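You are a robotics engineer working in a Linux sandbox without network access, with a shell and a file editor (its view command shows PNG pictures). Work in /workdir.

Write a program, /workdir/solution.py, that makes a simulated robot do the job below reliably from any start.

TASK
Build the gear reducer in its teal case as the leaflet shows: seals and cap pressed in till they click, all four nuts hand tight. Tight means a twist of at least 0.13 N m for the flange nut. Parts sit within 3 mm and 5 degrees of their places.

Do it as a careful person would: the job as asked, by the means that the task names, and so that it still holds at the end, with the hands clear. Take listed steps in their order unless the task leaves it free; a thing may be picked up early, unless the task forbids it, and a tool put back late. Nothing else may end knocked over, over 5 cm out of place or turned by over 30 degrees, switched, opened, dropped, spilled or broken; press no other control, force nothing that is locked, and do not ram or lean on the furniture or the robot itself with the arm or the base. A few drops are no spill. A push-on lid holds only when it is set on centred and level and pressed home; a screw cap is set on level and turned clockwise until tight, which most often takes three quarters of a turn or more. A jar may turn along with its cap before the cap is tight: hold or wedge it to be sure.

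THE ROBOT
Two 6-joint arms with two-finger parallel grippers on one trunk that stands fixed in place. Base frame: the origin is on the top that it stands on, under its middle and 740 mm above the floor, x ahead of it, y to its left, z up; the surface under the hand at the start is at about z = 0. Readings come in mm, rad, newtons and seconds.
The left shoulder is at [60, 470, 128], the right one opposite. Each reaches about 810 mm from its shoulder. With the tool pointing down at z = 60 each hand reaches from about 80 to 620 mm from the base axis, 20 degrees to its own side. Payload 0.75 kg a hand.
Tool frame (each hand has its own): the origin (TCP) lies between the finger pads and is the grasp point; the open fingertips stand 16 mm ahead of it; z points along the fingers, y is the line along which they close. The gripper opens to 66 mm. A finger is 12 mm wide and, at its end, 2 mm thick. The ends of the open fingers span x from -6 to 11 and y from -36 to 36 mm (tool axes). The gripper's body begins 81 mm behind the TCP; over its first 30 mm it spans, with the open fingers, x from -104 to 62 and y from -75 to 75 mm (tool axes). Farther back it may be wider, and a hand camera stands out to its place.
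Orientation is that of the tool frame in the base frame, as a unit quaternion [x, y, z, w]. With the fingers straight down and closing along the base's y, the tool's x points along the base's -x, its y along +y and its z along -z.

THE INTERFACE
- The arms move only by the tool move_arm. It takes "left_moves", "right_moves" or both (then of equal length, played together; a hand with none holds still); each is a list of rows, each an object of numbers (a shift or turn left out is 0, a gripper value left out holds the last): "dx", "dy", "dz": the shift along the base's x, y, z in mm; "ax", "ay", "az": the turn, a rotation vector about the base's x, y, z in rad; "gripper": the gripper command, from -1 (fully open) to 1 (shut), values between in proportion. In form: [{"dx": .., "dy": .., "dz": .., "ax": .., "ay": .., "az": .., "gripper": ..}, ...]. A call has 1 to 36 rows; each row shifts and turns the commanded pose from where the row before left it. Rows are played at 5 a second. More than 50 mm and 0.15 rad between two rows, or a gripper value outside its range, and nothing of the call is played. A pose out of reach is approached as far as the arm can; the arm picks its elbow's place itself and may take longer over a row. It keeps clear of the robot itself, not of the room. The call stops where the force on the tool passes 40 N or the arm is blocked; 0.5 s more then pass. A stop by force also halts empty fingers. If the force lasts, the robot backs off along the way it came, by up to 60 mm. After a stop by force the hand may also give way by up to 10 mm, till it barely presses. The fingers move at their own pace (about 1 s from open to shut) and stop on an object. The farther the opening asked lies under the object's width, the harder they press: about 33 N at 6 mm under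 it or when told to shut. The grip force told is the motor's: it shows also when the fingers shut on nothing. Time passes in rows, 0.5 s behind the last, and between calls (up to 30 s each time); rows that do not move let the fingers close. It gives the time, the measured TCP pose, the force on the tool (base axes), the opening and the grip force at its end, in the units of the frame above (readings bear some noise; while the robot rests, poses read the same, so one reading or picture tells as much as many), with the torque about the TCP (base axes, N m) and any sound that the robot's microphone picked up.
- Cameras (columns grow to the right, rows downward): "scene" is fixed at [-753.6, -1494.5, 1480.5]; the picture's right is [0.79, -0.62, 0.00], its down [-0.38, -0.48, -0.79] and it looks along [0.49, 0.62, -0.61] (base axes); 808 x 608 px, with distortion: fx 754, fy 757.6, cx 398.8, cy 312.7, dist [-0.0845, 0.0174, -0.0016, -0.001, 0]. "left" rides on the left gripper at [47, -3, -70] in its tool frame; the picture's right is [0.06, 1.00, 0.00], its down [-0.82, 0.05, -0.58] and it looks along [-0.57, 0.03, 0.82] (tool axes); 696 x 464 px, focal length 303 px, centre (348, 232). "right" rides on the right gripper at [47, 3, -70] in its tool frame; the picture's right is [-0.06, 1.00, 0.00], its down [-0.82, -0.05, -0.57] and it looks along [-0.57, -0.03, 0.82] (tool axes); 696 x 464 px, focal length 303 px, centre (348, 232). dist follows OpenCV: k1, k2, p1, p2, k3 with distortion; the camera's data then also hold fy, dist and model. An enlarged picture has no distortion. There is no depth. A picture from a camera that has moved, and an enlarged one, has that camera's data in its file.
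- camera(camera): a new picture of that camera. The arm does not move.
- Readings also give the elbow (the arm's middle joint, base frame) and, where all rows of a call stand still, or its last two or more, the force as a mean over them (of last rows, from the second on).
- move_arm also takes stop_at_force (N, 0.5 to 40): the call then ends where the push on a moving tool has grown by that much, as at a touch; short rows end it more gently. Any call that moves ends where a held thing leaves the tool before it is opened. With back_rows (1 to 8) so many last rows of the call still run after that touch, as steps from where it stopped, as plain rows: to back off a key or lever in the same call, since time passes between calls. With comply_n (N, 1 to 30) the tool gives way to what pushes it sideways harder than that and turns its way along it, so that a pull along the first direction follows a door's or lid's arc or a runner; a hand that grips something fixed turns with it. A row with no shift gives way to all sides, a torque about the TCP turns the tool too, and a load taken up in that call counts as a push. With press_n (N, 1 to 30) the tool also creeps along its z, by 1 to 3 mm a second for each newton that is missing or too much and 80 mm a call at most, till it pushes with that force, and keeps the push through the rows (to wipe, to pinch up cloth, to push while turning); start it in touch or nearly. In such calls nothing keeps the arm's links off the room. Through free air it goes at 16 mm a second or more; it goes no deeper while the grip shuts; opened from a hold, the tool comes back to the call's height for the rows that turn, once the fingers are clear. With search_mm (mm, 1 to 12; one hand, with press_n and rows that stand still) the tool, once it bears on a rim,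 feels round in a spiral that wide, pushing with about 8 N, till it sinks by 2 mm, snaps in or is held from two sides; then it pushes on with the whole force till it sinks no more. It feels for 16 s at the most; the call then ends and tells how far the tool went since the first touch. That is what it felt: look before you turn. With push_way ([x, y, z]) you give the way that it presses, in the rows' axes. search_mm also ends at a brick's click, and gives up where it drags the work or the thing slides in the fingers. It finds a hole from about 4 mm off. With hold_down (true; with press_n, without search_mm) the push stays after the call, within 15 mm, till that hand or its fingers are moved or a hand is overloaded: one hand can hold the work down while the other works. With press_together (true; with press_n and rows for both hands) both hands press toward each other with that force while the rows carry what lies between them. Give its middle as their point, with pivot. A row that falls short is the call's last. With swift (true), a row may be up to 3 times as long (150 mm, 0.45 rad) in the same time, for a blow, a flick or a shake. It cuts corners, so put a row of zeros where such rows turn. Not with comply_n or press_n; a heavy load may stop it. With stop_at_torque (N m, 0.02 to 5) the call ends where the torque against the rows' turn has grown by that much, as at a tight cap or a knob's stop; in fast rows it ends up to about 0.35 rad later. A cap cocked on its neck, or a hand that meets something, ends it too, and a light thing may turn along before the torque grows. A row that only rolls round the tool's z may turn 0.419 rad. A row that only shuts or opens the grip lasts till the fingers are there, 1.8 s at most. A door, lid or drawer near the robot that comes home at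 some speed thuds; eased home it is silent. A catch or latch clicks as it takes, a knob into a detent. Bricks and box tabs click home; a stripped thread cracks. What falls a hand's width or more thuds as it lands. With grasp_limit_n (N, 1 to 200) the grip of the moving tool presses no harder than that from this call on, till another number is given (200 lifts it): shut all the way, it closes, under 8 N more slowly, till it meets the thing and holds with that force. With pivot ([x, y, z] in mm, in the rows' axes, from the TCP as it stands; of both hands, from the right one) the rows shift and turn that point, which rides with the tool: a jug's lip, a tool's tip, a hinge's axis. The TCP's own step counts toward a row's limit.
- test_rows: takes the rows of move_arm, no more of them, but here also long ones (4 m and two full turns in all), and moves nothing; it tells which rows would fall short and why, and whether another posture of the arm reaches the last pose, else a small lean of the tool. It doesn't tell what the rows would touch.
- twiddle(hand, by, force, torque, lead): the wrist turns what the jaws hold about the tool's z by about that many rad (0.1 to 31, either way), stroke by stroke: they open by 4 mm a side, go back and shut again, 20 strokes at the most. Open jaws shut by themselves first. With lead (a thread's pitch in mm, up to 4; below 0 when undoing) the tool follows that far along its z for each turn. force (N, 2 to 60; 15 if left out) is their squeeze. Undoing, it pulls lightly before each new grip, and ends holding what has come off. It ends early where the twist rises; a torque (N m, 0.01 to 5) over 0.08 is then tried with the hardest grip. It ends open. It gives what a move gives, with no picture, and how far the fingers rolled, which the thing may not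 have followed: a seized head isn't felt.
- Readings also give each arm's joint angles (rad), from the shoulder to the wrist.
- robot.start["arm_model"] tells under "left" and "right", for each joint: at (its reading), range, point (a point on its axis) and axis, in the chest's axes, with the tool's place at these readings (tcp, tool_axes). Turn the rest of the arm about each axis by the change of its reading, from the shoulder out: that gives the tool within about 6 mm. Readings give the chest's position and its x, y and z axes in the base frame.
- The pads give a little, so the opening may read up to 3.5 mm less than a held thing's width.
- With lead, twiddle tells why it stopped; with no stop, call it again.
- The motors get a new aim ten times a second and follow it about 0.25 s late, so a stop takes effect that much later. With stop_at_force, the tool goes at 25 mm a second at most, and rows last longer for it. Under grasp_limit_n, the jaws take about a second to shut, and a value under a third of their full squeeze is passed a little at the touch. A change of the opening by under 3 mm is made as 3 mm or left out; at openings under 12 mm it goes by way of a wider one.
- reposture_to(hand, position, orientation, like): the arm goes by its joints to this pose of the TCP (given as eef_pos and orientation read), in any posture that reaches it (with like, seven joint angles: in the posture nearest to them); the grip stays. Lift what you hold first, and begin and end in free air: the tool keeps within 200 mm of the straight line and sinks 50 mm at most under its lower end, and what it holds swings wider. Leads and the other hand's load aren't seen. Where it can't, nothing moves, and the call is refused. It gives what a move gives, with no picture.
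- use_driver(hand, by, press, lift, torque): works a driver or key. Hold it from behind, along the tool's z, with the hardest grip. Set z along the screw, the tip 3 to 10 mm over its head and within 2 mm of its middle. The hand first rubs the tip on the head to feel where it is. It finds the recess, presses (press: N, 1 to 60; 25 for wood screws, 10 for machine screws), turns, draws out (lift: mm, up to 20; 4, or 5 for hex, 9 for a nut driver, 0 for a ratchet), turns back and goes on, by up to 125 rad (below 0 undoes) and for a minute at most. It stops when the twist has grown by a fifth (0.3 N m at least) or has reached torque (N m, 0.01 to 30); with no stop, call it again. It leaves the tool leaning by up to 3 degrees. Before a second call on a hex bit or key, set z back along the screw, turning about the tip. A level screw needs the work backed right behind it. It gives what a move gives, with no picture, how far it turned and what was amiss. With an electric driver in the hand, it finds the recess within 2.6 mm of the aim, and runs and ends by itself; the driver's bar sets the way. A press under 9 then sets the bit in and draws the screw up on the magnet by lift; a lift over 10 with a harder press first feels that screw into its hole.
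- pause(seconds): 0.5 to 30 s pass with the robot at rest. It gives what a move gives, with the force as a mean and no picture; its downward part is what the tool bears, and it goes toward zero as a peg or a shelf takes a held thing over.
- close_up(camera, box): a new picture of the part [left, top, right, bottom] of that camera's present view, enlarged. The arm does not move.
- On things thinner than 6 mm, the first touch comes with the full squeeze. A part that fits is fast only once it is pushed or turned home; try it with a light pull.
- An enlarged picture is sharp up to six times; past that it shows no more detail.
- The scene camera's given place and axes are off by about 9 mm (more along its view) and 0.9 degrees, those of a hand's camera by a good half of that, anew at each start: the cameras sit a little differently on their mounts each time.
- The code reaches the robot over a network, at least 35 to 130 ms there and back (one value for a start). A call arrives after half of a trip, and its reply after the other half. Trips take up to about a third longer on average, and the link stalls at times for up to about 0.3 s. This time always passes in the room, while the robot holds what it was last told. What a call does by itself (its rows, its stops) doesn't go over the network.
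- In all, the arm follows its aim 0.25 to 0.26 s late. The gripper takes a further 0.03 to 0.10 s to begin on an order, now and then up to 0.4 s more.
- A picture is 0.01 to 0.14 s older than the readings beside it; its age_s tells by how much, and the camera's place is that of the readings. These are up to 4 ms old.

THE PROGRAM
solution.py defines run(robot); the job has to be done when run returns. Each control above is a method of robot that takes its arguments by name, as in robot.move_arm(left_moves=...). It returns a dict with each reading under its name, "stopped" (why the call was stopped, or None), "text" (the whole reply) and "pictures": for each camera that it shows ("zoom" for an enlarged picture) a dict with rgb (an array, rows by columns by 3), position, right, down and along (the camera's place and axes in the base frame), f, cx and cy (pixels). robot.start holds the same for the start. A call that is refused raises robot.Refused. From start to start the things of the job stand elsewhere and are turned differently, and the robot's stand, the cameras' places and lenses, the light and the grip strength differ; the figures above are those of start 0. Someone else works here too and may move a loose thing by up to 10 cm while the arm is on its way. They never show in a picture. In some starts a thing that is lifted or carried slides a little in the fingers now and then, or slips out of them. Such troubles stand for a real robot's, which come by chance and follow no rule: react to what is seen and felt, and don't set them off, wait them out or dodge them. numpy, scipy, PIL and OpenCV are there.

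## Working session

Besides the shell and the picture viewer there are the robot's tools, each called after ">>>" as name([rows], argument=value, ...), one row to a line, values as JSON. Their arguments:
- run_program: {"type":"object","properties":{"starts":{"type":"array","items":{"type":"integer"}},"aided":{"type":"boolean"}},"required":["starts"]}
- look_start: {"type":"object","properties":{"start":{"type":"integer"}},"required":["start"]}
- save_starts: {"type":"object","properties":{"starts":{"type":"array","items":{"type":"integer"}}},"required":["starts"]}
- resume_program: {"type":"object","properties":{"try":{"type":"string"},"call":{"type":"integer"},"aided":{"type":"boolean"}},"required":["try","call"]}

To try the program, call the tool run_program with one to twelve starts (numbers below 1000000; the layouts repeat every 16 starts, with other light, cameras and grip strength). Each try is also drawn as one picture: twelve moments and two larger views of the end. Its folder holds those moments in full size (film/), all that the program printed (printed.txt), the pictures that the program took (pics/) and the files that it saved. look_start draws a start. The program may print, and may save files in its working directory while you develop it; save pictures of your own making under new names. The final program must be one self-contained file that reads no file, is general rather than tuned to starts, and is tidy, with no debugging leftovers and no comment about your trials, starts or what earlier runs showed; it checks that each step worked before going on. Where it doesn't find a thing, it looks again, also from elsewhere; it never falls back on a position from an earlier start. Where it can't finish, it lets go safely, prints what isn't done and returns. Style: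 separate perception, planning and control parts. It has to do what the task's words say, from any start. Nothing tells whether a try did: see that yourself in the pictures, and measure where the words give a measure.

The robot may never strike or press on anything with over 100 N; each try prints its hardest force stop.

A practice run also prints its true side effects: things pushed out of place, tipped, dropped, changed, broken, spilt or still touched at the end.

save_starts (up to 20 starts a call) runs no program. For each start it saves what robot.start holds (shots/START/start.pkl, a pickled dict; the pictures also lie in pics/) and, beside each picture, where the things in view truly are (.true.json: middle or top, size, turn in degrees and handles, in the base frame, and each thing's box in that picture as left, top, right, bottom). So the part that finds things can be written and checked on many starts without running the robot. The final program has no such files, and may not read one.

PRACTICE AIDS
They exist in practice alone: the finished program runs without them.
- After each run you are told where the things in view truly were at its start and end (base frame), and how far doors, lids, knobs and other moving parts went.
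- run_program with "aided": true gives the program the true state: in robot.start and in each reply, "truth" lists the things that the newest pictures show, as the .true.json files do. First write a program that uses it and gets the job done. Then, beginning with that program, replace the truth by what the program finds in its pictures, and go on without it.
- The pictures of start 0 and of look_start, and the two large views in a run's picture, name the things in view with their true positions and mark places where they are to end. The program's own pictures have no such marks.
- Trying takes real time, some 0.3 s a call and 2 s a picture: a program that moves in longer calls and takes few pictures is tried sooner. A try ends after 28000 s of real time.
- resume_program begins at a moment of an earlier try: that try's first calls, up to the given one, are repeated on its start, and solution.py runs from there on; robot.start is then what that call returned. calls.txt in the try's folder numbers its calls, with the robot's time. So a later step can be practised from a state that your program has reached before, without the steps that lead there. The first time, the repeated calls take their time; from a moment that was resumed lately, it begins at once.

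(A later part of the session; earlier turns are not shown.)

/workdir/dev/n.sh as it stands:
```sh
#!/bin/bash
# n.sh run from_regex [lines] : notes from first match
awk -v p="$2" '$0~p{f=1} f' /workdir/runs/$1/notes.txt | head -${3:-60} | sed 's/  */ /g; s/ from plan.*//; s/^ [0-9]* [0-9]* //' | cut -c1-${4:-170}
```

```bash
cd /workdir; ls; wc -l src/*.py dev/*.py; dev/n.sh 021_start9 RESUMED 90
```

```text
__pycache__
dev
lay.py
pics
runs
shots
solution.py
src
start0
   125 src/a_geometry.py
   112 src/b_edges.py
    60 src/c_arm.py
    68 src/d_shapes.py
   308 src/d_zparts.py
   172 src/e_vision.py
    83 src/f_calibration.py
   142 src/g_scene.py
   173 src/h_plan.py
   205 src/k_hand.py
    84 src/l_cell.py
   189 src/m_skills.py
    13 dev/an_id.py
    12 dev/an_id2.py
    22 dev/an_id3.py
    13 dev/an_id4.py
    15 dev/an_play.py
    12 dev/an_play2.py
     6 dev/an_settle.py
     7 dev/an_step.py
     9 dev/an_step2.py
     8 dev/an_step3.py
    98 dev/casefit.py
    73 dev/devtools.py
    14 dev/err1.py
    28 dev/err2.py
    49 dev/err4.py
    52 dev/exp1.py
    16 dev/exp2.py
    18 dev/exp3.py
    24 dev/exp_id.py
    27 dev/exp_parts.py
    25 dev/exp_play.py
    21 dev/exp_settle.py
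    17 dev/exp_step.py
    30 dev/lib.py
    10 dev/mont.py
    25 dev/rect.py
    59 dev/refine.py
    23 dev/show.py
    10 dev/showlog.py
    26 dev/t_cal.py
    38 dev/t_case.py
    39 dev/t_finger.py
    13 dev/t_key.py
    29 dev/t_plan.py
    14 dev/tri.py
    16 dev/vis0.py
    33 dev/xlib.py
  2665 total
c532 p188 RESUMED 692.0 692.3
c532 p188 PLAN cap [ 334. -174. 0.] right 0.0 [ 12. 300. 60.] 28.60967191658786
c535 p189 sight cap 0.92 [-1.24 0.92 -0.34 0. -0.02 -0. ]
c538 p190 sight cap 0.94 [ 0.1 -0.23 0.13 0.06 -0.05 0. ]
c541 p190 at grasp [-0.02 -0.25 -0.93 0.49 -0.27 0.31]
c542 p190 gripped 36.5 38 [ 0.86 -1.47 -1.63 0.4 -0.3 0.04]
c544 p191 in hand 0.98 61 [-0.01 0.01 0.37 -0.01 -0.99 0.01]
c546 p192 in hand 0.9 56 [-0.04 -0.18 0.34 0.05 0.4 -0.02]
c547 p193 case seen 0.7 397 [ 0.6 0.52 -1.89 -0.06 -0.03 0.31]
c548 p193 go 22.0 [0. 0.] [ 0.74 1.12 21.92 0.12 -0.24 0.11] [0.3 0.6 1.3]
c549 p194 in hand 0.97 62 [ 0.74 -0.2 -0.74 0.08 0.01 -0.04]
c550 p195 case seen 0.53 276 [ 0.17 0.01 -0.32 -0.07 0.04 -0.16]
c551 p195 go 15.0 [0. 0.] [ 0.69 0.29 14.45 -0.15 0.3 0.31] [-0.7 0.6 1.5]
c552 p195 go 9.0 [0. 0.] [ 1.39 -0.97 7.21 -0.76 0.26 -0.19] [1.7 1.8 1.5]
c553 p195 go 3.0 [0. 0.] [-0.99 -0.99 4.52 0.02 -0.2 -0.41] [3. 3.9 0.2]
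c554 p195 go 9.0 [0. 0.] [-0.99 0.41 16.21 0.34 -0.28 -0.39] [1.7 2.8 0.7]
c555 p195 go 3.0 [0. 0.] [-0.01 1.04 5.83 0.7 -0.25 -0.07] [2.3 5.2 0.9]
c556 p195 go 9.0 [0. 0.] [ 0.5 0.58 13.52 0.65 -0.44 0.4 ] [-1.5 -3.8 -2.3]
c557 p195 go 3.0 [0. 0.] [ 0.53 0.14 4.72 0.76 -0.36 -0.04] [2.7 5.7 4.2]
c558 p195 bear 12.0 [1.9 3.1 9.4] [360.94 39.15 109.17]
c559 p195 bear 22.22 [-0.9 1.3 14. ] [361.65 40.71 109.11]
c560 p195 bear 29.22 [-0.1 1.6 16.1] [361.54 40.58 109.06]
c561 p195 bear 34.75 [-2.8 -0.5 19.5] [361.59 40.66 109.13]
c562 p195 bear 37.9 [-1.2 -0.5 20.2] [361.74 40.94 109.11]
c563 p195 bear 40.9 [-2.2 -1.7 22.3] [361.75 40.93 109.09]
c564 p195 CLICK False
c565 p196 in hand 0.9 56 [-0.14 0.09 -0.31 -0.04 -0.04 0.04]
c565 p196 miss [-0.41 -1.61 15.52 1.74 -0.74 -0.26]
c565 p196 TRUTH blind cap [-0. -2.] t1 y-151.0 z[102.0, 111.0]
c570 p198 INSPECT cap 0.91 77 [-0.43 -0.1 1.48 -0.67 0.18 -0. ]
c570 p198 TRUTH blind cap [-0. -0.] t0 y-155.0 z[88.0, 96.0]
c576 p199 touched left 16 [-0.28 0. 0.72 -0.25 0.15 0.31] [ 4.2 -5.5 3.3]
c577 p199 bear 12.0 [ 2.6 -2.1 8.9] [361.18 36.19 111.64]
c578 p199 >> move_arm None heard: snap
c578 p199 bear 24.0 [-0.9 -0.5 16.6] [361.29 36.38 110.54]
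c579 p199 CLICK True
c583 p201 INSPECT cap 0.81 78 [ 0.2 0.41 1.78 -0.23 -0.54 -0. ]
c583 p201 TRUTH blind cap [-0. -0.] t0 y-155.0 z[87.0, 95.0]
c583 p201 PLAN large seal [ 214. -407. 0.] right 0.0 [ 4. 20. 60.] 33.74282992614602
c586 p202 sight large seal 0.96 [-2.67 0.24 0.31 -0.02 -0.08 -0. ]
c589 p203 sight large seal 0.97 [-0.11 -0.16 0.19 -0.02 -0.05 -0. ]
c592 p203 at grasp [-0.36 -0.17 0.26 0.48 -0.06 0.15]
c593 p203 gripped 46.7 50 [-0.25 -0.2 0.05 0.49 -0.17 0.15]
c595 p204 in hand 0.77 96 [-1.13 -0.13 2.82 0.12 -2.62 -0.03]
c597 p205 in hand 0.75 94 [-0.25 -0.24 0.07 -0.04 -0.13 0.06]
c598 p206 case seen 0.53 319 [ 0.31 -0.2 0.08 0.12 -0.02 -0.06]
c599 p206 go 35.0 [0. 0.] [ 0.52 -0.4 31.66 -0.3 0.36 0.1 ] [5.2 7. 1.1]
c600 p207 in hand 0.74 93 [ 0.39 0.18 -0.03 0.22 -0.08 -0.08]
c601 p208 case seen 0.6 301 [-0.21 -0.69 0.7 0.23 -0.09 0. ]
c602 p208 go 28.0 [0. 0.] [ 0.4 0.23 28.87 -0.46 0.19 0.18] [4.3 6.3 1.4]
c603 p208 go 23.0 [0. 0.] [-0.04 -0.49 21.82 -0.18 -0.05 0.23] [3.6 6.6 0.1]
c604 p208 go 15.5 [0. 0.] [ 0.34 0.56 18.68 0.03 -0.19 0.19] [4.5 4.9 1.3]
c605 p208 go 23.0 [0. 0.] [-1.16 0.47 25.54 0.16 0.02 -0. ] [-0.5 -0.1 -2.3]
c606 p209 in hand 0.73 91 [-0.32 -0.45 0.25 -0.03 -0.06 0.09]
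c607 p209 go 15.5 [0. 0.] [ 0.33 -0.31 15.51 0.05 -0.35 0.05] [3.8 6.2 1.7]
c607 p209 ENTERED 19 1
c608 p209 go 9.0 [0. 0.] [ 1.12 1.04 13.84 0.53 -0.74 0.16] [3.6 5. 1.8]
c609 p209 go 3.0 [0. 0.] [ 0.8 1.19 10.56 1.15 -0.66 -0. ] [2.4 5.3 2.1]
c610 p209 go 9.0 [0. 0.] [ 0.18 0.31 11.41 0.88 -0.41 -0.13] [-1. -0.8 -4. ]
1017 798 c611 p209 go 3.0 [0. 0.] [ 0.34 0.59 -0.08 0.25 -0.25 0.06] [0. 1.5 0.4]
1039 800 c612 p209 bear 12.0 [-1.8 0. 17.8] [361.02 -17.8 108.66]
1059 801 c613 p209 bear 16.34 [-2.5 -1.6 19.3] [361.23 -17.5 108.66]
1087 803 c614 p209 bear 19.63 [-2.1 0.2 21. ] [361.14 -17.62 108.7 ]
1110 804 c615 p209 bear 22.63 [-3.6 -3.2 21.9] [361.15 -17.63 108.68]
1132 806 c616 p209 bear 25.63 [-4.2 -3.1 26.3] [361.16 -17.54 108.56]
1147 808 c617 p209 CLICK False
1149 808 c618 p210 in hand 0.57 71 [ 1.79 0.35 -2.3 -0.18 0.85 -0.05]
1149 808 c618 p210 miss [-0.51 -0.35 1.19 -0.87 0.46 0.15]
1149 808 c618 p210 TRUTH large oil seal [ -0. -59.] t3 y130.0 z[89.0, 99.0]
1163 812 c623 p212 INSPECT large seal 0.71 79 [-0.1 0.41 1.44 3.77 -1.26 0.01]
1163 812 c623 p212 TRUTH large oil seal [ -0. -58.] t0 y130.0 z[89.0, 97.0]
1175 819 c628 p213 touched right 35 [-0.01 -0.29 1.02 -0.03 0.22 0.14] [ 0.5 2.5 12.3]
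1197 820 c629 p213 bear 12.0 [-0.9 -1.8 19.2] [361.37 -17.91 112.54]
1209 822 c630 p213 >> move_arm None heard: snap
1209 822 c630 p213 bear 22.36 [-4.8 -6.8 24. ] [361.18 -17.63 111.6 ]
1221 824 c631 p213 CLICK True
1229 827 c635 p215 INSPECT large seal 0.68 79 [-0.37 -0.58 4.52 -3.39 -3.2 0.01]
1229 827 c635 p215 TRUTH large oil seal [ -0. -58.] t0 y130.0 z[88.0, 96.0]
1229 827 c635 p215 CHECKPOINT 17 635
```

```bash
cd /workdir; cat src/a_geometry.py src/b_edges.py
```

```text
"""Builds the gear reducer with two soft arms and their hand cameras.

The file has four parts: geometry (frames and the shapes of the parts), perception (pictures to
poses), planning (grasps, reach and routes) and control (motions, skills and the leaflet's steps).
Lengths are in mm and angles in rad. Poses are 4 x 4 matrices.
"""
from dataclasses import dataclass, field

import cv2
import numpy as np
from scipy.spatial.transform import Rotation

# ======================================================================================
# GEOMETRY: frames
# ======================================================================================

X, Y, Z = np.eye(3)
TOOL_DOWN = np.diag([-1.0, 1.0, -1.0])
rad = np.radians


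def pose(position=(0, 0, 0), axes=np.eye(3)):
    matrix = np.eye(4)
    matrix[:3, :3], matrix[:3, 3] = axes, position
    return matrix


def turn(vector):
    return cv2.Rodrigues(np.asarray(vector, float))[0]


def turn_vector(axes):
    return Rotation.from_matrix(axes).as_rotvec()


def inverse(frame):
    return pose(-frame[:3, :3].T @ frame[:3, 3], frame[:3, :3].T)


def carry(frame, points):
    """Points given in a frame, expressed in its parent."""
    return np.asarray(points, float) @ frame[:3, :3].T + frame[:3, 3]


def nudged(frame, step):
    """A frame shifted by step[:3] and turned about its own origin by step[3:] (parent's axes)."""
    return pose(frame[:3, 3] + step[:3], turn(step[3:]) @ frame[:3, :3])


def difference(goal, frame):
    """The step that nudges a frame onto the goal."""
    return np.r_[goal[:3, 3] - frame[:3, 3], turn_vector(goal[:3, :3] @ frame[:3, :3].T)]


def shifted(frame, shift):
    return pose(frame[:3, 3] + shift, frame[:3, :3])


def raised(frame, height):
    return shifted(frame, height * Z)


def spun(frame, angle):
    """A frame turned about its own z."""
    return frame @ pose(axes=turn(angle * Z))


def turned_about(frame, point, vector):
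    """A frame turned by a rotation vector about a point of its parent."""
    return pose(point + turn(vector) @ (frame[:3, 3] - point), turn(vector) @ frame[:3, :3])


def length(vector):
    return float(np.linalg.norm(vector))


def unit(vectors):
    vectors = np.asarray(vectors, float)
    return vectors / np.maximum(np.linalg.norm(vectors, axis=-1, keepdims=True), 1e-12)


def turn_between(a, b):
    """The shortest turn that takes direction a to direction b."""
    axis = np.cross(unit(a), unit(b))
    return turn(unit(axis) * np.arctan2(length(axis), unit(a) @ unit(b)))


def lean_of(frame):
    """The angle between a frame's z and the vertical."""
    return float(np.arccos(np.clip(frame[2, 2], -1, 1)))


def heading(vector):
    return float(np.arctan2(vector[1], vector[0]))


def radial(angle):
    angle = np.asarray(angle, float)
    return np.stack([np.cos(angle), np.sin(angle), 0 * angle], -1)


def wrap(angle, period=2 * np.pi):
    return (angle + period / 2) % period - period / 2


def cross_matrix(v):
    return np.array([[0, -v[2], v[1]], [v[2], 0, -v[0]], [-v[1], v[0], 0]])


def spread(shift, tilt, lift=None, spin=None):
    """Covariance of a pose that is known to so many mm and degrees (sideways, upward; tilt, spin)."""
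    lift, spin = shift if lift is None else lift, tilt if spin is None else spin
    return np.diag(np.r_[shift, shift, lift, rad([tilt, tilt, spin])] ** 2)


def moved_origin(arm):
    """Maps a step about one point to the same motion about a point that lies 'arm' away."""
    matrix = np.eye(6)
    matrix[:3, 3:] = -cross_matrix(arm)
    return matrix


class Trouble(Exception):
    """A step did not work as it should."""


# ======================================================================================
# GEOMETRY: outlines
# ======================================================================================

# How the colour changes when an edge is crossed outward, as weights on log brightness,
# log red/green and log green/blue. ANY stands for a change of any kind.
BRIGHTER, DARKER = (1.0, 0, 0), (-1.0, 0, 0)
REDDER, LESS_RED = (0, 1.0, 0), (0, -1.0, 0)
WARMER, LESS_YELLOW = (0, 0.8, 1.2), (0, 0, -1.0)
LESS_GREEN = (0, 1.2, -0.7)
ANY = (0, 0, 0)


@dataclass
class Outline:
    """Edge points of a shape with the edge's direction, the way across it and the colour change."""
    points: np.ndarray
    along: np.ndarray
    across: np.ndarray
    cue: np.ndarray

    def __getitem__(self, keep):
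        return Outline(self.points[keep], self.along[keep], self.across[keep], self.cue[keep])

    def __len__(self):
        return len(self.points)

    def placed(self, frame):
        axes = frame[:3, :3].T
        return Outline(carry(frame, self.points), self.along @ axes, self.across @ axes, self.cue)

    def cued(self, cue):
        return Outline(self.points, self.along, self.across, np.tile(cue, (len(self), 1)))

    def facing(self, eye, least=0.0):
        """The points whose outward side is turned to the eye."""
        return self[(unit(eye - self.points) * self.across).sum(1) > least]

    def averted(self, eye, least=0.0):
        return self[(unit(eye - self.points) * self.across).sum(1) < -least]

    @staticmethod
    def join(pieces):
        return Outline(*(np.vstack([getattr(piece, name) for piece in pieces])
                         for name in ("points", "along", "across", "cue")))


def arc(radius, z, cue, count=40, centre=(0, 0), span=(0, 2 * np.pi)):
    outward = radial(span[0] + (np.arange(count) + 0.5) / count * (span[1] - span[0]))
    return Outline(np.r_[centre, z] + radius * outward, np.cross(Z, outward), outward, np.tile(cue, (count, 1)))


def segment(start, end, across, cue, count):
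    start, end = np.asarray(start, float), np.asarray(end, float)
    points = start + ((np.arange(count) + 0.5) / count)[:, None] * (end - start)
    return Outline(points, *(np.tile(row, (count, 1)).astype(float) for row in (unit(end - start), across, cue)))


def flanks(radius, low, high, eye, cue, count, centre=(0, 0)):
    """The two lines that bound an upright cylinder as the eye sees it."""
    towards = eye[:2] - centre
    half = np.arccos(min(1.0, radius / length(towards)))
    lines = []
    for outward in radial(heading(towards) + np.array([half, -half])):
        foot = np.r_[centre, 0] + radius * outward
        lines.append(segment(foot + low * Z, foot + high * Z, outward, cue, count))
    return Outline.join(lines)[np.full(2 * count, half > 0.3)]


@dataclass
class Oval:
    """The hull of two circles on the y axis."""
    y_large: float
    r_large: float
    y_small: float
    r_small: float

    @property
    def taper(self):
        return np.arcsin((self.r_large - self.r_small) / (self.y_small - self.y_large))

    def grown(self, by):
        return Oval(self.y_large, self.r_large + by, self.y_small, self.r_small + by)

    def distance(self, points):
        """Signed distance from the oval, seen from above."""
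        x, y = abs(points[..., 0]), points[..., 1]
        nearest = np.clip(y - x * np.tan(self.taper), self.y_large, self.y_small)
        return np.hypot(x, y - nearest) - self.r_large + (nearest - self.y_large) * np.sin(self.taper)

    def outline(self, z, cue, count=24):
        taper = self.taper
        pieces = [arc(self.r_large, z, cue, 2 * count, (0, self.y_large), (np.pi - taper, 2 * np.pi + taper)),
                  arc(self.r_small, z, cue, 3 * count // 2, (0, self.y_small), (taper, np.pi - taper))]
        for outward in radial([taper, np.pi - taper]):
            pieces.append(segment([0, self.y_large, z] + self.r_large * outward,
                                  [0, self.y_small, z] + self.r_small * outward, outward, cue, count))
        return Outline.join(pieces)


def from_block(across, along):
    """The signed distance from a prism, given those from its side and from its ends."""
    return np.hypot(np.maximum(across, 0), np.maximum(along, 0)) + np.minimum(np.maximum(across, along), 0)


SIGHT_STEPS = np.cumsum(1.5 * 1.07 ** np.arange(27))


def in_sight(points, eye, solid):
    """Whether the lines from points to the eye miss a solid, given as a test on points."""
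    return ~solid(points[:, None] + SIGHT_STEPS[:, None] * unit(eye - points)[:, None]).any(1)
```

```bash
cd /workdir; cat src/c_arm.py src/d_shapes.py src/d_zparts.py
```

```text
# ======================================================================================
# GEOMETRY: the arm
# ======================================================================================

JOINTS = [0, 1, 3, 4, 5, 6]


class Kinematics:
    """An arm's joints: waist, shoulder, elbow, forearm roll, wrist pitch and wrist roll."""

    def __init__(self, model, chest):
        points, angles = np.array(model["point"]) + chest, model["at"]
        self.shoulder, elbow, wrist = points[1], points[3], points[5]
        upper = elbow - self.shoulder
        self.upper, self.fore, self.hand = length(upper), length(wrist - elbow), length(model["tcp"] + chest - wrist)
        self.crook = np.arctan2(upper @ radial(heading(wrist - self.shoulder)), upper[2]) - angles[1]
        self.low, self.high = np.array(model["range"])[JOINTS].T

    def chain(self, q):
        """The tool's pose, each joint's axis and a point on each axis."""
        waist = turn(q[0] * Z)
        forearm = waist @ turn((q[1] + q[2]) * Y)
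        rolled = forearm @ turn(q[3] * Z)
        tool = rolled @ turn(q[4] * Y) @ turn(q[5] * Z)
        elbow = self.shoulder + self.upper * waist @ [np.sin(q[1] + self.crook), 0, np.cos(q[1] + self.crook)]
        wrist = elbow + self.fore * forearm[:, 2]
        axes = np.array([Z, waist[:, 1], waist[:, 1], forearm[:, 2], rolled[:, 1], tool[:, 2]])
        points = np.array([self.shoulder, self.shoulder, elbow, wrist, wrist, wrist])
        return pose(wrist + self.hand * tool[:, 2], tool), axes, points

    def tool(self, q):
        return self.chain(q)[0]

    def jacobian(self, q):
        tool, axes, points = self.chain(q)
        return np.c_[np.cross(axes, tool[:3, 3] - points), axes].T

    def with_joints_held(self, q, held_at, held, point):
        """Joint angles that put a point of the tool where q puts it, while some joints stay behind."""
        slopes = np.diag([1, 1, 1, 25, 25, 25]) @ moved_origin(self.tool(q)[:3, :3] @ point) @ self.jacobian(q)
        step = np.where(held, held_at - q, 0)
        if not held.all():
            step[~held] = np.linalg.lstsq(slopes[:, ~held], -slopes @ step, rcond=None)[0]
        return q + step

    def stretch(self, tool):
        """How much of the arm's length a pose leaves unused."""
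        return self.upper + self.fore - length(tool[:3, 3] - self.hand * tool[:3, 2] - self.shoulder)

    def solve(self, tool):
        """Joint angles for a pose, elbow up. A pose too far away gives the arm at full stretch."""
        way = tool[:3, 3] - self.hand * tool[:3, 2] - self.shoulder
        span = min(length(way), self.upper + self.fore - 0.01)
        slope = np.arctan2(np.hypot(way[0], way[1]), way[2])
        upper = slope - np.arccos((span ** 2 + self.upper ** 2 - self.fore ** 2) / (2 * span * self.upper))
        fore = slope + np.arccos((span ** 2 + self.fore ** 2 - self.upper ** 2) / (2 * span * self.fore))
        rest = (turn(heading(way) * Z) @ turn(fore * Y)).T @ tool[:3, :3]
        return np.array([heading(way), upper - self.crook, fore - upper + self.crook, heading(rest[:, 2]),
                         np.arccos(np.clip(rest[2, 2], -1, 1)), np.arctan2(rest[2, 1], -rest[2, 0])])

# ======================================================================================
# GEOMETRY: the case and the hand
# ======================================================================================

# The case's frame lies on the table under the layshaft, with y towards the input shaft.
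OUTPUT, LAY, INPUT = -58.0, 0.0, 48.0
PLATE_TOP, FLOOR, RIM, STUD_TOP = 8.07, 23.87, 67.2, 103.0
PLATE = np.array([[-83.4, -134.3, 0], [83.4, -134.3, 0], [83.4, 108, 0], [-83.4, 108, 0]])
INSIDE, OUTSIDE = Oval(-57.73, 51.36, 47.77, 37.08), Oval(-57.73, 57.72, 47.77, 44.4)
STUDS = np.array([[-63.65, -57.57], [63.65, -57.57], [-51, 44.06], [51, 44.06]])
POCKETS = {OUTPUT: 24.37, LAY: 18.12, INPUT: 18.12}


def from_studs(points):
    return np.linalg.norm(points[..., None, :2] - STUDS, axis=-1).min(-1)


def in_case_wall(points):
    studs = from_studs(points)
    wall = (INSIDE.distance(points) > 0) & (OUTSIDE.distance(points) < 0) | (studs < 11)
    return wall & (points[..., 2] < RIM - 0.5) | (studs < 5) & (points[..., 2] < STUD_TOP)


def plate_outline(eye):
    pieces = []
    for start, end in zip(PLATE, np.roll(PLATE, -1, 0)):
        outward, count = np.cross(unit(end - start), Z), int(length(end - start) / 6)
        pieces += [segment(start + PLATE_TOP * Z, end + PLATE_TOP * Z, outward, WARMER, count),
                   segment(start, end, outward, BRIGHTER, count // 2).facing(eye, 0.25)]
    return Outline.join(pieces)


def rim_outline():
    outside = OUTSIDE.outline(RIM, LESS_RED)
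    pieces = [INSIDE.outline(RIM, REDDER), outside[from_studs(outside.points) > 18]]
    for stud in STUDS:
        outward = 0 if stud[0] > 0 else np.pi
        pieces.append(arc(11.12, RIM, LESS_RED, 8, stud, (outward - 1.4, outward + 1.4)))
    return Outline.join(pieces)


def empty_case(eye):
    pockets = [arc(radius, FLOOR, REDDER, 36, (0, y)) for y, radius in POCKETS.items()]
    outline = Outline.join(pockets + [rim_outline(), plate_outline(eye)])
    return outline[in_sight(outline.points, eye, in_case_wall)]


# A finger in the tool's frame, with y counted from its pad: the corners of its tip and of its root.
TIP, PAD = 16.0, 3.0
FINGER = np.array([[8.3, 0, TIP], [-1.7, 0, TIP], [8.3, 1.57, TIP], [-15.7, 3.94, -20], [13.6, 22.3, -20]])


def finger_outline(opening):
    pieces = []
    for side in (1, -1):
        near, far, back, far_root, near_root = (FINGER + opening / 2 * Y) * (1, side, 1)
        pieces += [segment(near, far, -side * Y, BRIGHTER, 14),
                   segment(far + 0.05 * (far_root - far), far_root, -side * Y, BRIGHTER, 20),
                   segment(back + 0.03 * (near_root - back), back + 0.6 * (near_root - back), X + Z, BRIGHTER, 20),
                   segment(near + 0.5 * side * Y, near + 1.3 * side * Y, X + Z, BRIGHTER, 3)]
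    return Outline.join(pieces)


def finger_hulls(opening):
    """Corners of the two fingers as far back as the camera sees them."""
    corners = np.vstack([FINGER, [[-1.7, 1.6, TIP], [11, 0, -45], [17, 40, -50], [-24, 4, -45], [-26, 42, -50]]])
    return [(corners + opening / 2 * Y) * (1, side, 1) for side in (1, -1)]

# ======================================================================================
# GEOMETRY: the parts
# ======================================================================================


class Prism:
    """An upright piece of a thing, between the heights low and high."""

    def distance(self, points, footed=False):
        """Signed distance from the piece. A footed piece reaches down to the table."""
        along = points[..., 2] - self.high
        return from_block(self.across(points), along if footed else np.maximum(along, self.low - points[..., 2]))

    def corners(self):
        return np.vstack([self.border() + z * Z for z in (self.low, self.high)])


@dataclass
class Tube(Prism):
    """A round piece. A drawn tube's flanks belong to the part's outline."""
    inner: float
    outer: float
    low: float
    high: float
    centre: tuple = (0.0, 0.0)
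    drawn: bool = True

    def across(self, points):
        radius = np.hypot(points[..., 0] - self.centre[0], points[..., 1] - self.centre[1])
        return np.maximum(radius - self.outer, self.inner - radius if self.inner else -np.inf)

    def border(self):
        return arc(self.outer, 0, ANY, 24, self.centre).points


@dataclass
class Block(Prism):
    half: tuple
    low: float
    high: float
    centre: tuple = (0.0, 0.0)
    drawn = False

    def across(self, points):
        return from_block(*np.moveaxis(abs(points[..., :2] - self.centre) - self.half, -1, 0))

    def border(self):
        return np.c_[np.array([[1, 1], [-1, 1], [-1, -1], [1, -1]]) * self.half + self.centre, np.zeros(4)]


@dataclass
class Wall(Prism):
    """A piece that follows the case's wall."""
    low: float
    high: float
    drawn = False

    def across(self, points):
        return np.maximum(OUTSIDE.distance(points), -INSIDE.distance(points))

    def border(self):
        return OUTSIDE.outline(0, ANY, 8).points


@dataclass
class Grip:
    """Where the pads close on a part: between two heights, on something of this width."""
    width: float
    low: float
    high: float
    aside: float = 0.0          # how far the pads' middle lies off the centre, along their line
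    centre: tuple = (0.0, 0.0)
    facings: tuple = ()         # in the part's frame; any will do if none is given
    room: float = 7.0           # the gap on each side before the fingers close
    force: float = 200.0


@dataclass(eq=False)
class Part:
    """A kind of thing. Its frame lies in its underside, on its axis."""
    name: str
    pieces: list
    edges: list = ()
    grips: list = ()
    swatches: list = ()         # (colour, inner radius, outer radius, height, centre) as seen from above
    fold: int = 0               # how often its outline repeats in a turn; 0 if it is round
    tumbles: tuple = ()         # the angles at which it lies when it has fallen over

    def __post_init__(self):
        self.hull = np.vstack([piece.corners() for piece in self.pieces])
        self.height = float(self.hull[:, 2].max())
        self.radius = float(np.hypot(*self.hull[:, :2].T).max())

    def distance(self, points, footed=False):
        return np.min([piece.distance(points, footed) for piece in self.pieces], axis=0)

    def __call__(self, eye):
        """The part's edges that an eye can see."""
        sides = [flanks(tube.outer, tube.low + 1, tube.high - 1, eye, ANY, int(tube.high - tube.low) // 2, tube.centre)
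                 for tube in self.pieces if tube.drawn and tube.high - tube.low > 5]
        outline = Outline.join(self.edges + sides)
        return outline[in_sight(outline.points, eye, lambda points: self.distance(points) < -0.4)]


def teeth(count, root, tip, z, half=1.0):
    """The tooth flanks on a gear's face."""
    pieces = []
    for angle in np.arange(count) * 2 * np.pi / count:
        for side in (1, -1):
            pieces.append(segment([root + 0.8, (half + 0.65) * side, z], [tip - 0.5, half * side, z], side * Y, ANY, 2)
                          .placed(pose(axes=turn(angle * Z))))
    return Outline.join(pieces)


def hexagon(across, z):
    sides = [segment([across / 2, -across * 0.25, z], [across / 2, across * 0.25, z], X, ANY, 6)]
    return Outline.join([sides[0].placed(pose(axes=turn(k * np.pi / 3 * Z))) for k in range(6)])


def bearing(name, bore, inner_ring, outer_ring, outer, height):
    wall = outer - np.sqrt(bore ** 2 - 6 ** 2)
    return Part(name, [Tube(bore, outer, 0, height, drawn=False)],
                [arc(inner_ring, height - 0.45, REDDER), arc(outer_ring, height - 0.45, LESS_RED, 60),
                 arc(outer, height - 0.6, ANY, 30), arc(bore, height - 0.6, ANY, 20)],
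                [Grip(2 * outer, height - 6, height)]
                + [Grip(wall, height - 5, height, side * (outer - wall / 2), room=bore / 2) for side in (1, -1)],
                [("red", inner_ring + 0.7, outer_ring - 0.7, height), ("not red", 0, bore + 0.5, height),
                 ("not red", outer, outer + 4, height), ("table", outer + 4, outer + 9, 0)])


def seal(name, bore, outer):
    return Part(name, [Tube(bore, outer, 0, 8)],
                [arc(outer, 7, ANY, 60), arc(outer, 0.8, ANY, 60), arc(bore, 7, ANY, 30), arc(bore, 0.8, ANY, 30)],
                [Grip(2 * outer, 3, 8)],
                [("black", bore + 1.5, outer - 1.5, 8), ("not black", 0, bore - 3, 4), ("table", outer + 4, outer + 9, 0)])


SMALL_BEARING = bearing("small bearing", 7.55, 10.1, 15.05, 17.5, 11)
LARGE_BEARING = bearing("large bearing", 12.55, 15.25, 20.65, 23.5, 12)
SMALL_SEAL, LARGE_SEAL = seal("small seal", 7.65, 19), seal("large seal", 12.65, 25)

CAP = Part("cap", [Tube(0, 19, 0, 8)], [arc(19, 7, ANY, 60), arc(19, 0.6, LESS_YELLOW, 60)], [Grip(38, 3, 8)],
           [("yellow", 0, 17.5, 8), ("not yellow", 23, 28, 4)])

SLEEVE = Part("sleeve", [Tube(12.7, 16.1, 0, 16.5, drawn=False)],
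              [arc(16.1, 15.7, ANY, 60), arc(12.7, 15.7, ANY, 50), arc(16.1, 0.5, ANY, 30)], [Grip(32.2, 6, 16.5)],
              [("dim", 13.2, 15.8, 16), ("not black", 0, 6, 8), ("table", 22, 27, 0)])

NUT = Part("nut", [Tube(5.2, 10.4, 0, 2.5), Tube(5.2, 8.5, 2.5, 12, drawn=False)],
           [hexagon(16.4, 11.6), arc(5.9, 11.6, BRIGHTER, 30), arc(10.55, 1.8, ANY, 40)],
           [Grip(17, 4, 12, facings=tuple(np.pi / 6 + np.arange(6) * np.pi / 3))],
           [("grey", 5.8, 8.6, 12), ("dim", 0, 3.8, 12), ("table", 15, 20, 0)], fold=6)

KEY_TOP = 33.0
KEY = Outline.join([segment([14.5, -2.3, KEY_TOP], [14.5, 2.3, KEY_TOP], X, DARKER, 12)]
                   + [segment([12.6, 2.65 * side, KEY_TOP], [14.2, 2.65 * side, KEY_TOP], side * Y, DARKER, 6) for side in (1, -1)]
                   + [segment([14.6, 2.7 * side, 16], [14.6, 2.7 * side, 30], side * Y, ANY, 6) for side in (1, -1)])
HOLLOW_SHAFT = Part("hollow shaft", [Tube(8, 12.25, 14, 88), Tube(8, 15.5, 11.5, 14), Tube(8, 12.25, 0, 11.5)],
                    [arc(7.85, 86.8, BRIGHTER, 40), arc(12.25, 86.7, ANY, 50), arc(15.5, 13.4, ANY, 50), arc(12.25, 1, ANY, 30)],
                    [Grip(24.5, 68, 88)],
                    [("grey", 8.8, 11.8, 88), ("dim", 0, 6.5, 88), ("table", 24, 30, 0)], tumbles=(rad(92.5),))

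PINION = Part("input pinion",
              [Tube(0, 7.25, 57.5, 104), Tube(0, 10, 48, 57.5), Tube(0, 11.5, 30, 48, drawn=False),
               Tube(0, 10, 10.5, 30), Tube(0, 7.25, 0, 10.5), Tube(14.5, 15.8, 30, 48)],
              [arc(7.25, 103.2, ANY, 30), arc(10, 56.7, ANY, 30), arc(10, 48, ANY, 20), arc(10, 11.2, ANY, 20),
               arc(7.25, 1, ANY, 20), teeth(14, 11.5, 16, 48, 0.75)],
              [Grip(14.5, 82, 104)],
              [("grey", 0, 6, 104), ("foreign", 9, 15, 46), ("table", 26, 32, 0)], fold=14, tumbles=(rad(98), rad(73)))

LAYSHAFT = Part("layshaft",
                [Tube(0, 7.25, 57.5, 68), Tube(0, 10, 46, 57.5), Tube(0, 33, 34, 46, drawn=False), Tube(0, 15, 13, 34),
                 Tube(0, 10, 10.5, 13), Tube(0, 7.25, 0, 10.5), Tube(35, 35.8, 34, 46)],
                [arc(7.25, 66.8, ANY, 24), arc(9.7, 57.4, ANY, 24), arc(27, 45.7, BRIGHTER, 60), arc(13, 45.7, ANY, 30),
                 arc(7.25, 1, ANY, 20), teeth(34, 31.3, 35.8, 45.7)],
                [Grip(20, 47.5, 57.5)],
                [("grey", 14, 30, 46), ("table", 46, 52, 10)], fold=34, tumbles=(rad(50), rad(128)))

KEYWAY = [segment([13, 4 * side, 26], [16, 4 * side, 26], side * Y, BRIGHTER, 6) for side in (1, -1)]
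KEYWAY.append(segment([16.2, -3.5, 26], [16.2, 3.5, 26], X, BRIGHTER, 10))
WHEEL = Part("wheel", [Tube(12.6, 19.2, 0, 26, drawn=False), Tube(12.6, 45.5, 0, 11, drawn=False), Tube(36.5, 45.5, 0, 14)],
             [arc(13.1, 26, BRIGHTER, 40, span=(0.4, 2 * np.pi - 0.4)), arc(18.8, 26, DARKER, 50), arc(36.6, 13.7, BRIGHTER, 80),
              teeth(44, 41.3, 45.5, 13.7)] + KEYWAY,
             [Grip(38.4, 14.5, 26)],
             [("bronze", 21, 40, 14), ("dim", 0, 8, 26), ("not bronze", 51, 57, 7)], fold=1)

BOSSES = {OUTPUT: (17.0, 25.45, 28.7), LAY: (11.5, 19.45, 22.8), INPUT: (11.5, 19.45, 22.8)}
EAR_TOP, BOSS_TOP = 16.2, 23.0
PLAIN_SIDE = OUTSIDE.grown(0.2).outline(0, ANY)
PLAIN_SIDE = PLAIN_SIDE[from_studs(PLAIN_SIDE.points) > 17]
COVER = Part("cover",
             [Tube(inner, outer, 4, BOSS_TOP, (0, y), drawn=False) for y, (_, inner, outer) in BOSSES.items()]
             + [Tube(5.5, 11, 0, EAR_TOP, tuple(stud), drawn=False) for stud in STUDS]
             + [Tube(BOSSES[y][0], radius, 0, 4, (0, y)) for y, radius in ((OUTPUT, 57.5), (LAY, 50), (INPUT, 44))],
             [arc(radius, BOSS_TOP, cue, 36, (0, y)) for y, (_, inner, outer) in BOSSES.items()
              for radius, cue in ((inner, BRIGHTER), (outer, DARKER))]
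             + [arc(radius, EAR_TOP, cue, 16, stud) for stud in STUDS for radius, cue in ((5.35, BRIGHTER), (10.8, ANY))]
             + [PLAIN_SIDE.placed(pose(3.2 * Z))],
             [Grip(45.6, 8, 23, facings=(np.pi / 2, -np.pi / 2), room=6)],
             [("teal", 30, 52, 4, (0, OUTPUT)), ("teal", 24, 40, 4, (0, INPUT))]
             + [("teal", 6, 10, 16, tuple(stud)) for stud in STUDS]
             + [("not teal", 0, 10, 4, centre) for centre in ((0, -132), (0, 108), (68, -8), (-68, -8))], fold=1)

MORE_GREEN = tuple(-np.array(LESS_GREEN))
GASKET = Part("gasket",
              [Tube(5.6, 11.3, 0, 2, tuple(stud)) for stud in STUDS] + [Wall(0, 2)],
              [PLAIN_SIDE.placed(pose(Z)).cued(LESS_GREEN), INSIDE.grown(-0.15).outline(1, MORE_GREEN)]
              + [arc(5.4, 1, MORE_GREEN, 16, stud) for stud in STUDS],
              [Grip(7, -2.5, 2, centre=(side * 45.0, 14.0), room=8, force=20,
                    facings=(side * OUTSIDE.taper + np.pi / 2, side * OUTSIDE.taper - np.pi / 2)) for side in (1, -1)],
              [("green", 0, 3, 2, tuple(point)) for point in OUTSIDE.grown(-3.3).outline(0, ANY, 6).points[:, :2]]
              + [("green", 6, 10, 2, tuple(stud)) for stud in STUDS] + [("not green", 0, 30, 2)], fold=1)

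CASE = Part("case",
            [Block((83.4, 121.15), 0, PLATE_TOP, (0, -13.15)), Wall(0, RIM)]
            + [Tube(0, 11.1, 0, RIM, tuple(stud), drawn=False) for stud in STUDS]
            + [Tube(0, 4.9, RIM, STUD_TOP, tuple(stud)) for stud in STUDS],
            [arc(radius, FLOOR, REDDER, 36, (0, y)) for y, radius in POCKETS.items()] + [rim_outline()])
MAST = Part("mast", [Tube(0, 55, 0, 40), Tube(0, 35, 0, 600)])
PEDESTAL = Part("arm's foot", [Tube(0, 108, 0, 22), Tube(0, 65, 0, 170)])
RACK = Part("rack", [Block((25, 97), 0, 14)])
TRAY = Part("tray", [Block((62, 95), 0, 3, (0, -12))] + [Block((62, 4), 0, 10, (0, y)) for y in (-85, -11, 59)])
LEAFLET = Part("leaflet", [Block((60, 213), 0, 300, (60, 0))])
LEAFLET_LEAN = rad(25)


@dataclass(eq=False)
class Item:
    """A thing and where it is."""
    part: Part
    pose: np.ndarray

    @property
    def place(self):
        return self.pose[:3, 3]

    @property
    def hull(self):
        return carry(self.pose, self.part.hull)

    @property
    def upright(self):
        return lean_of(self.pose) < rad(20)

    def distance(self, points, footed=False):
        return self.part.distance(carry(inverse(self.pose), points), footed and self.upright)

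    def outline(self, eye):
        return self.part(carry(inverse(self.pose), eye)).placed(self.pose)


class Bench:
    """Everything on the table."""

    def __init__(self, case, loose, fixtures):
        self.case, self.loose, self.fixtures, self.fitted = Item(CASE, case), loose, fixtures, []

    def things(self, ignore=()):
        return [item for item in [self.case] + self.fixtures + self.fitted + self.loose if item not in ignore]

    def fitted_one(self, part):
        return next((item for item in self.fitted if item.part is part), None)

    def in_case(self, y, z, x=0.0):
        return self.case.pose @ pose([x, y, z])

    def clearance(self, ignore=(), enough=12.0):
        """A function that tells how near points come to anything on their way down from above."""
        boxes = [(item, item.hull[:, :2].min(0) - enough, item.hull.max(0) + enough) for item in self.things(ignore)]

        def nearest(points):
            least, low, high = enough, points.min(0), points.max(0)
            for item, start, end in boxes:
                if (high[:2] > start).all() and (low < end).all():
                    near = points[(points[:, :2] > start).all(1) & (points < end).all(1)]
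                    least = min(least, item.distance(near, footed=True).min(initial=enough))
            return least
        return nearest

    def covers(self, points, eye, also=(), ignore=()):
        """Whether the case, its parts or some other things stand between points and an eye."""
        items = [item for item in [self.case] + self.fitted + list(also) if item not in ignore]

        def solid(probes):
            inside = np.zeros(probes.shape[:-1], bool)
            for item in items:
                near = ((probes > item.hull.min(0)) & (probes < item.hull.max(0))).all(-1)
                inside[near] |= item.distance(probes[near]) < -0.4
            return inside
        return ~in_sight(points, eye, solid)

    def uncovered(self, item):
        """The shape of a fitted part without the edges that the rest of the assembly covers."""
        def shape(eye):
            outline = item.part(eye)
            return outline[~self.covers(carry(item.pose, outline.points), carry(item.pose, eye), ignore=[item])]
        return shape

    def assembly(self, eye, held=()):
        """The edges of the case and its parts that an eye sees, as a shape in the case's frame."""
        into_case = inverse(self.case.pose)
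        outline = Outline.join([item.outline(eye) for item in [self.case] + self.fitted])
        closed = RIM + 3.5 if self.fitted_one(COVER) else RIM + 0.5 if self.fitted_one(GASKET) else 0
        outline = Outline.join([outline[outline.points[:, 2] > closed],
                                plate_outline(carry(into_case, eye)).placed(self.case.pose)])
        outline = outline[~self.covers(outline.points, eye, held)].placed(into_case)
        return lambda _eye: outline
```

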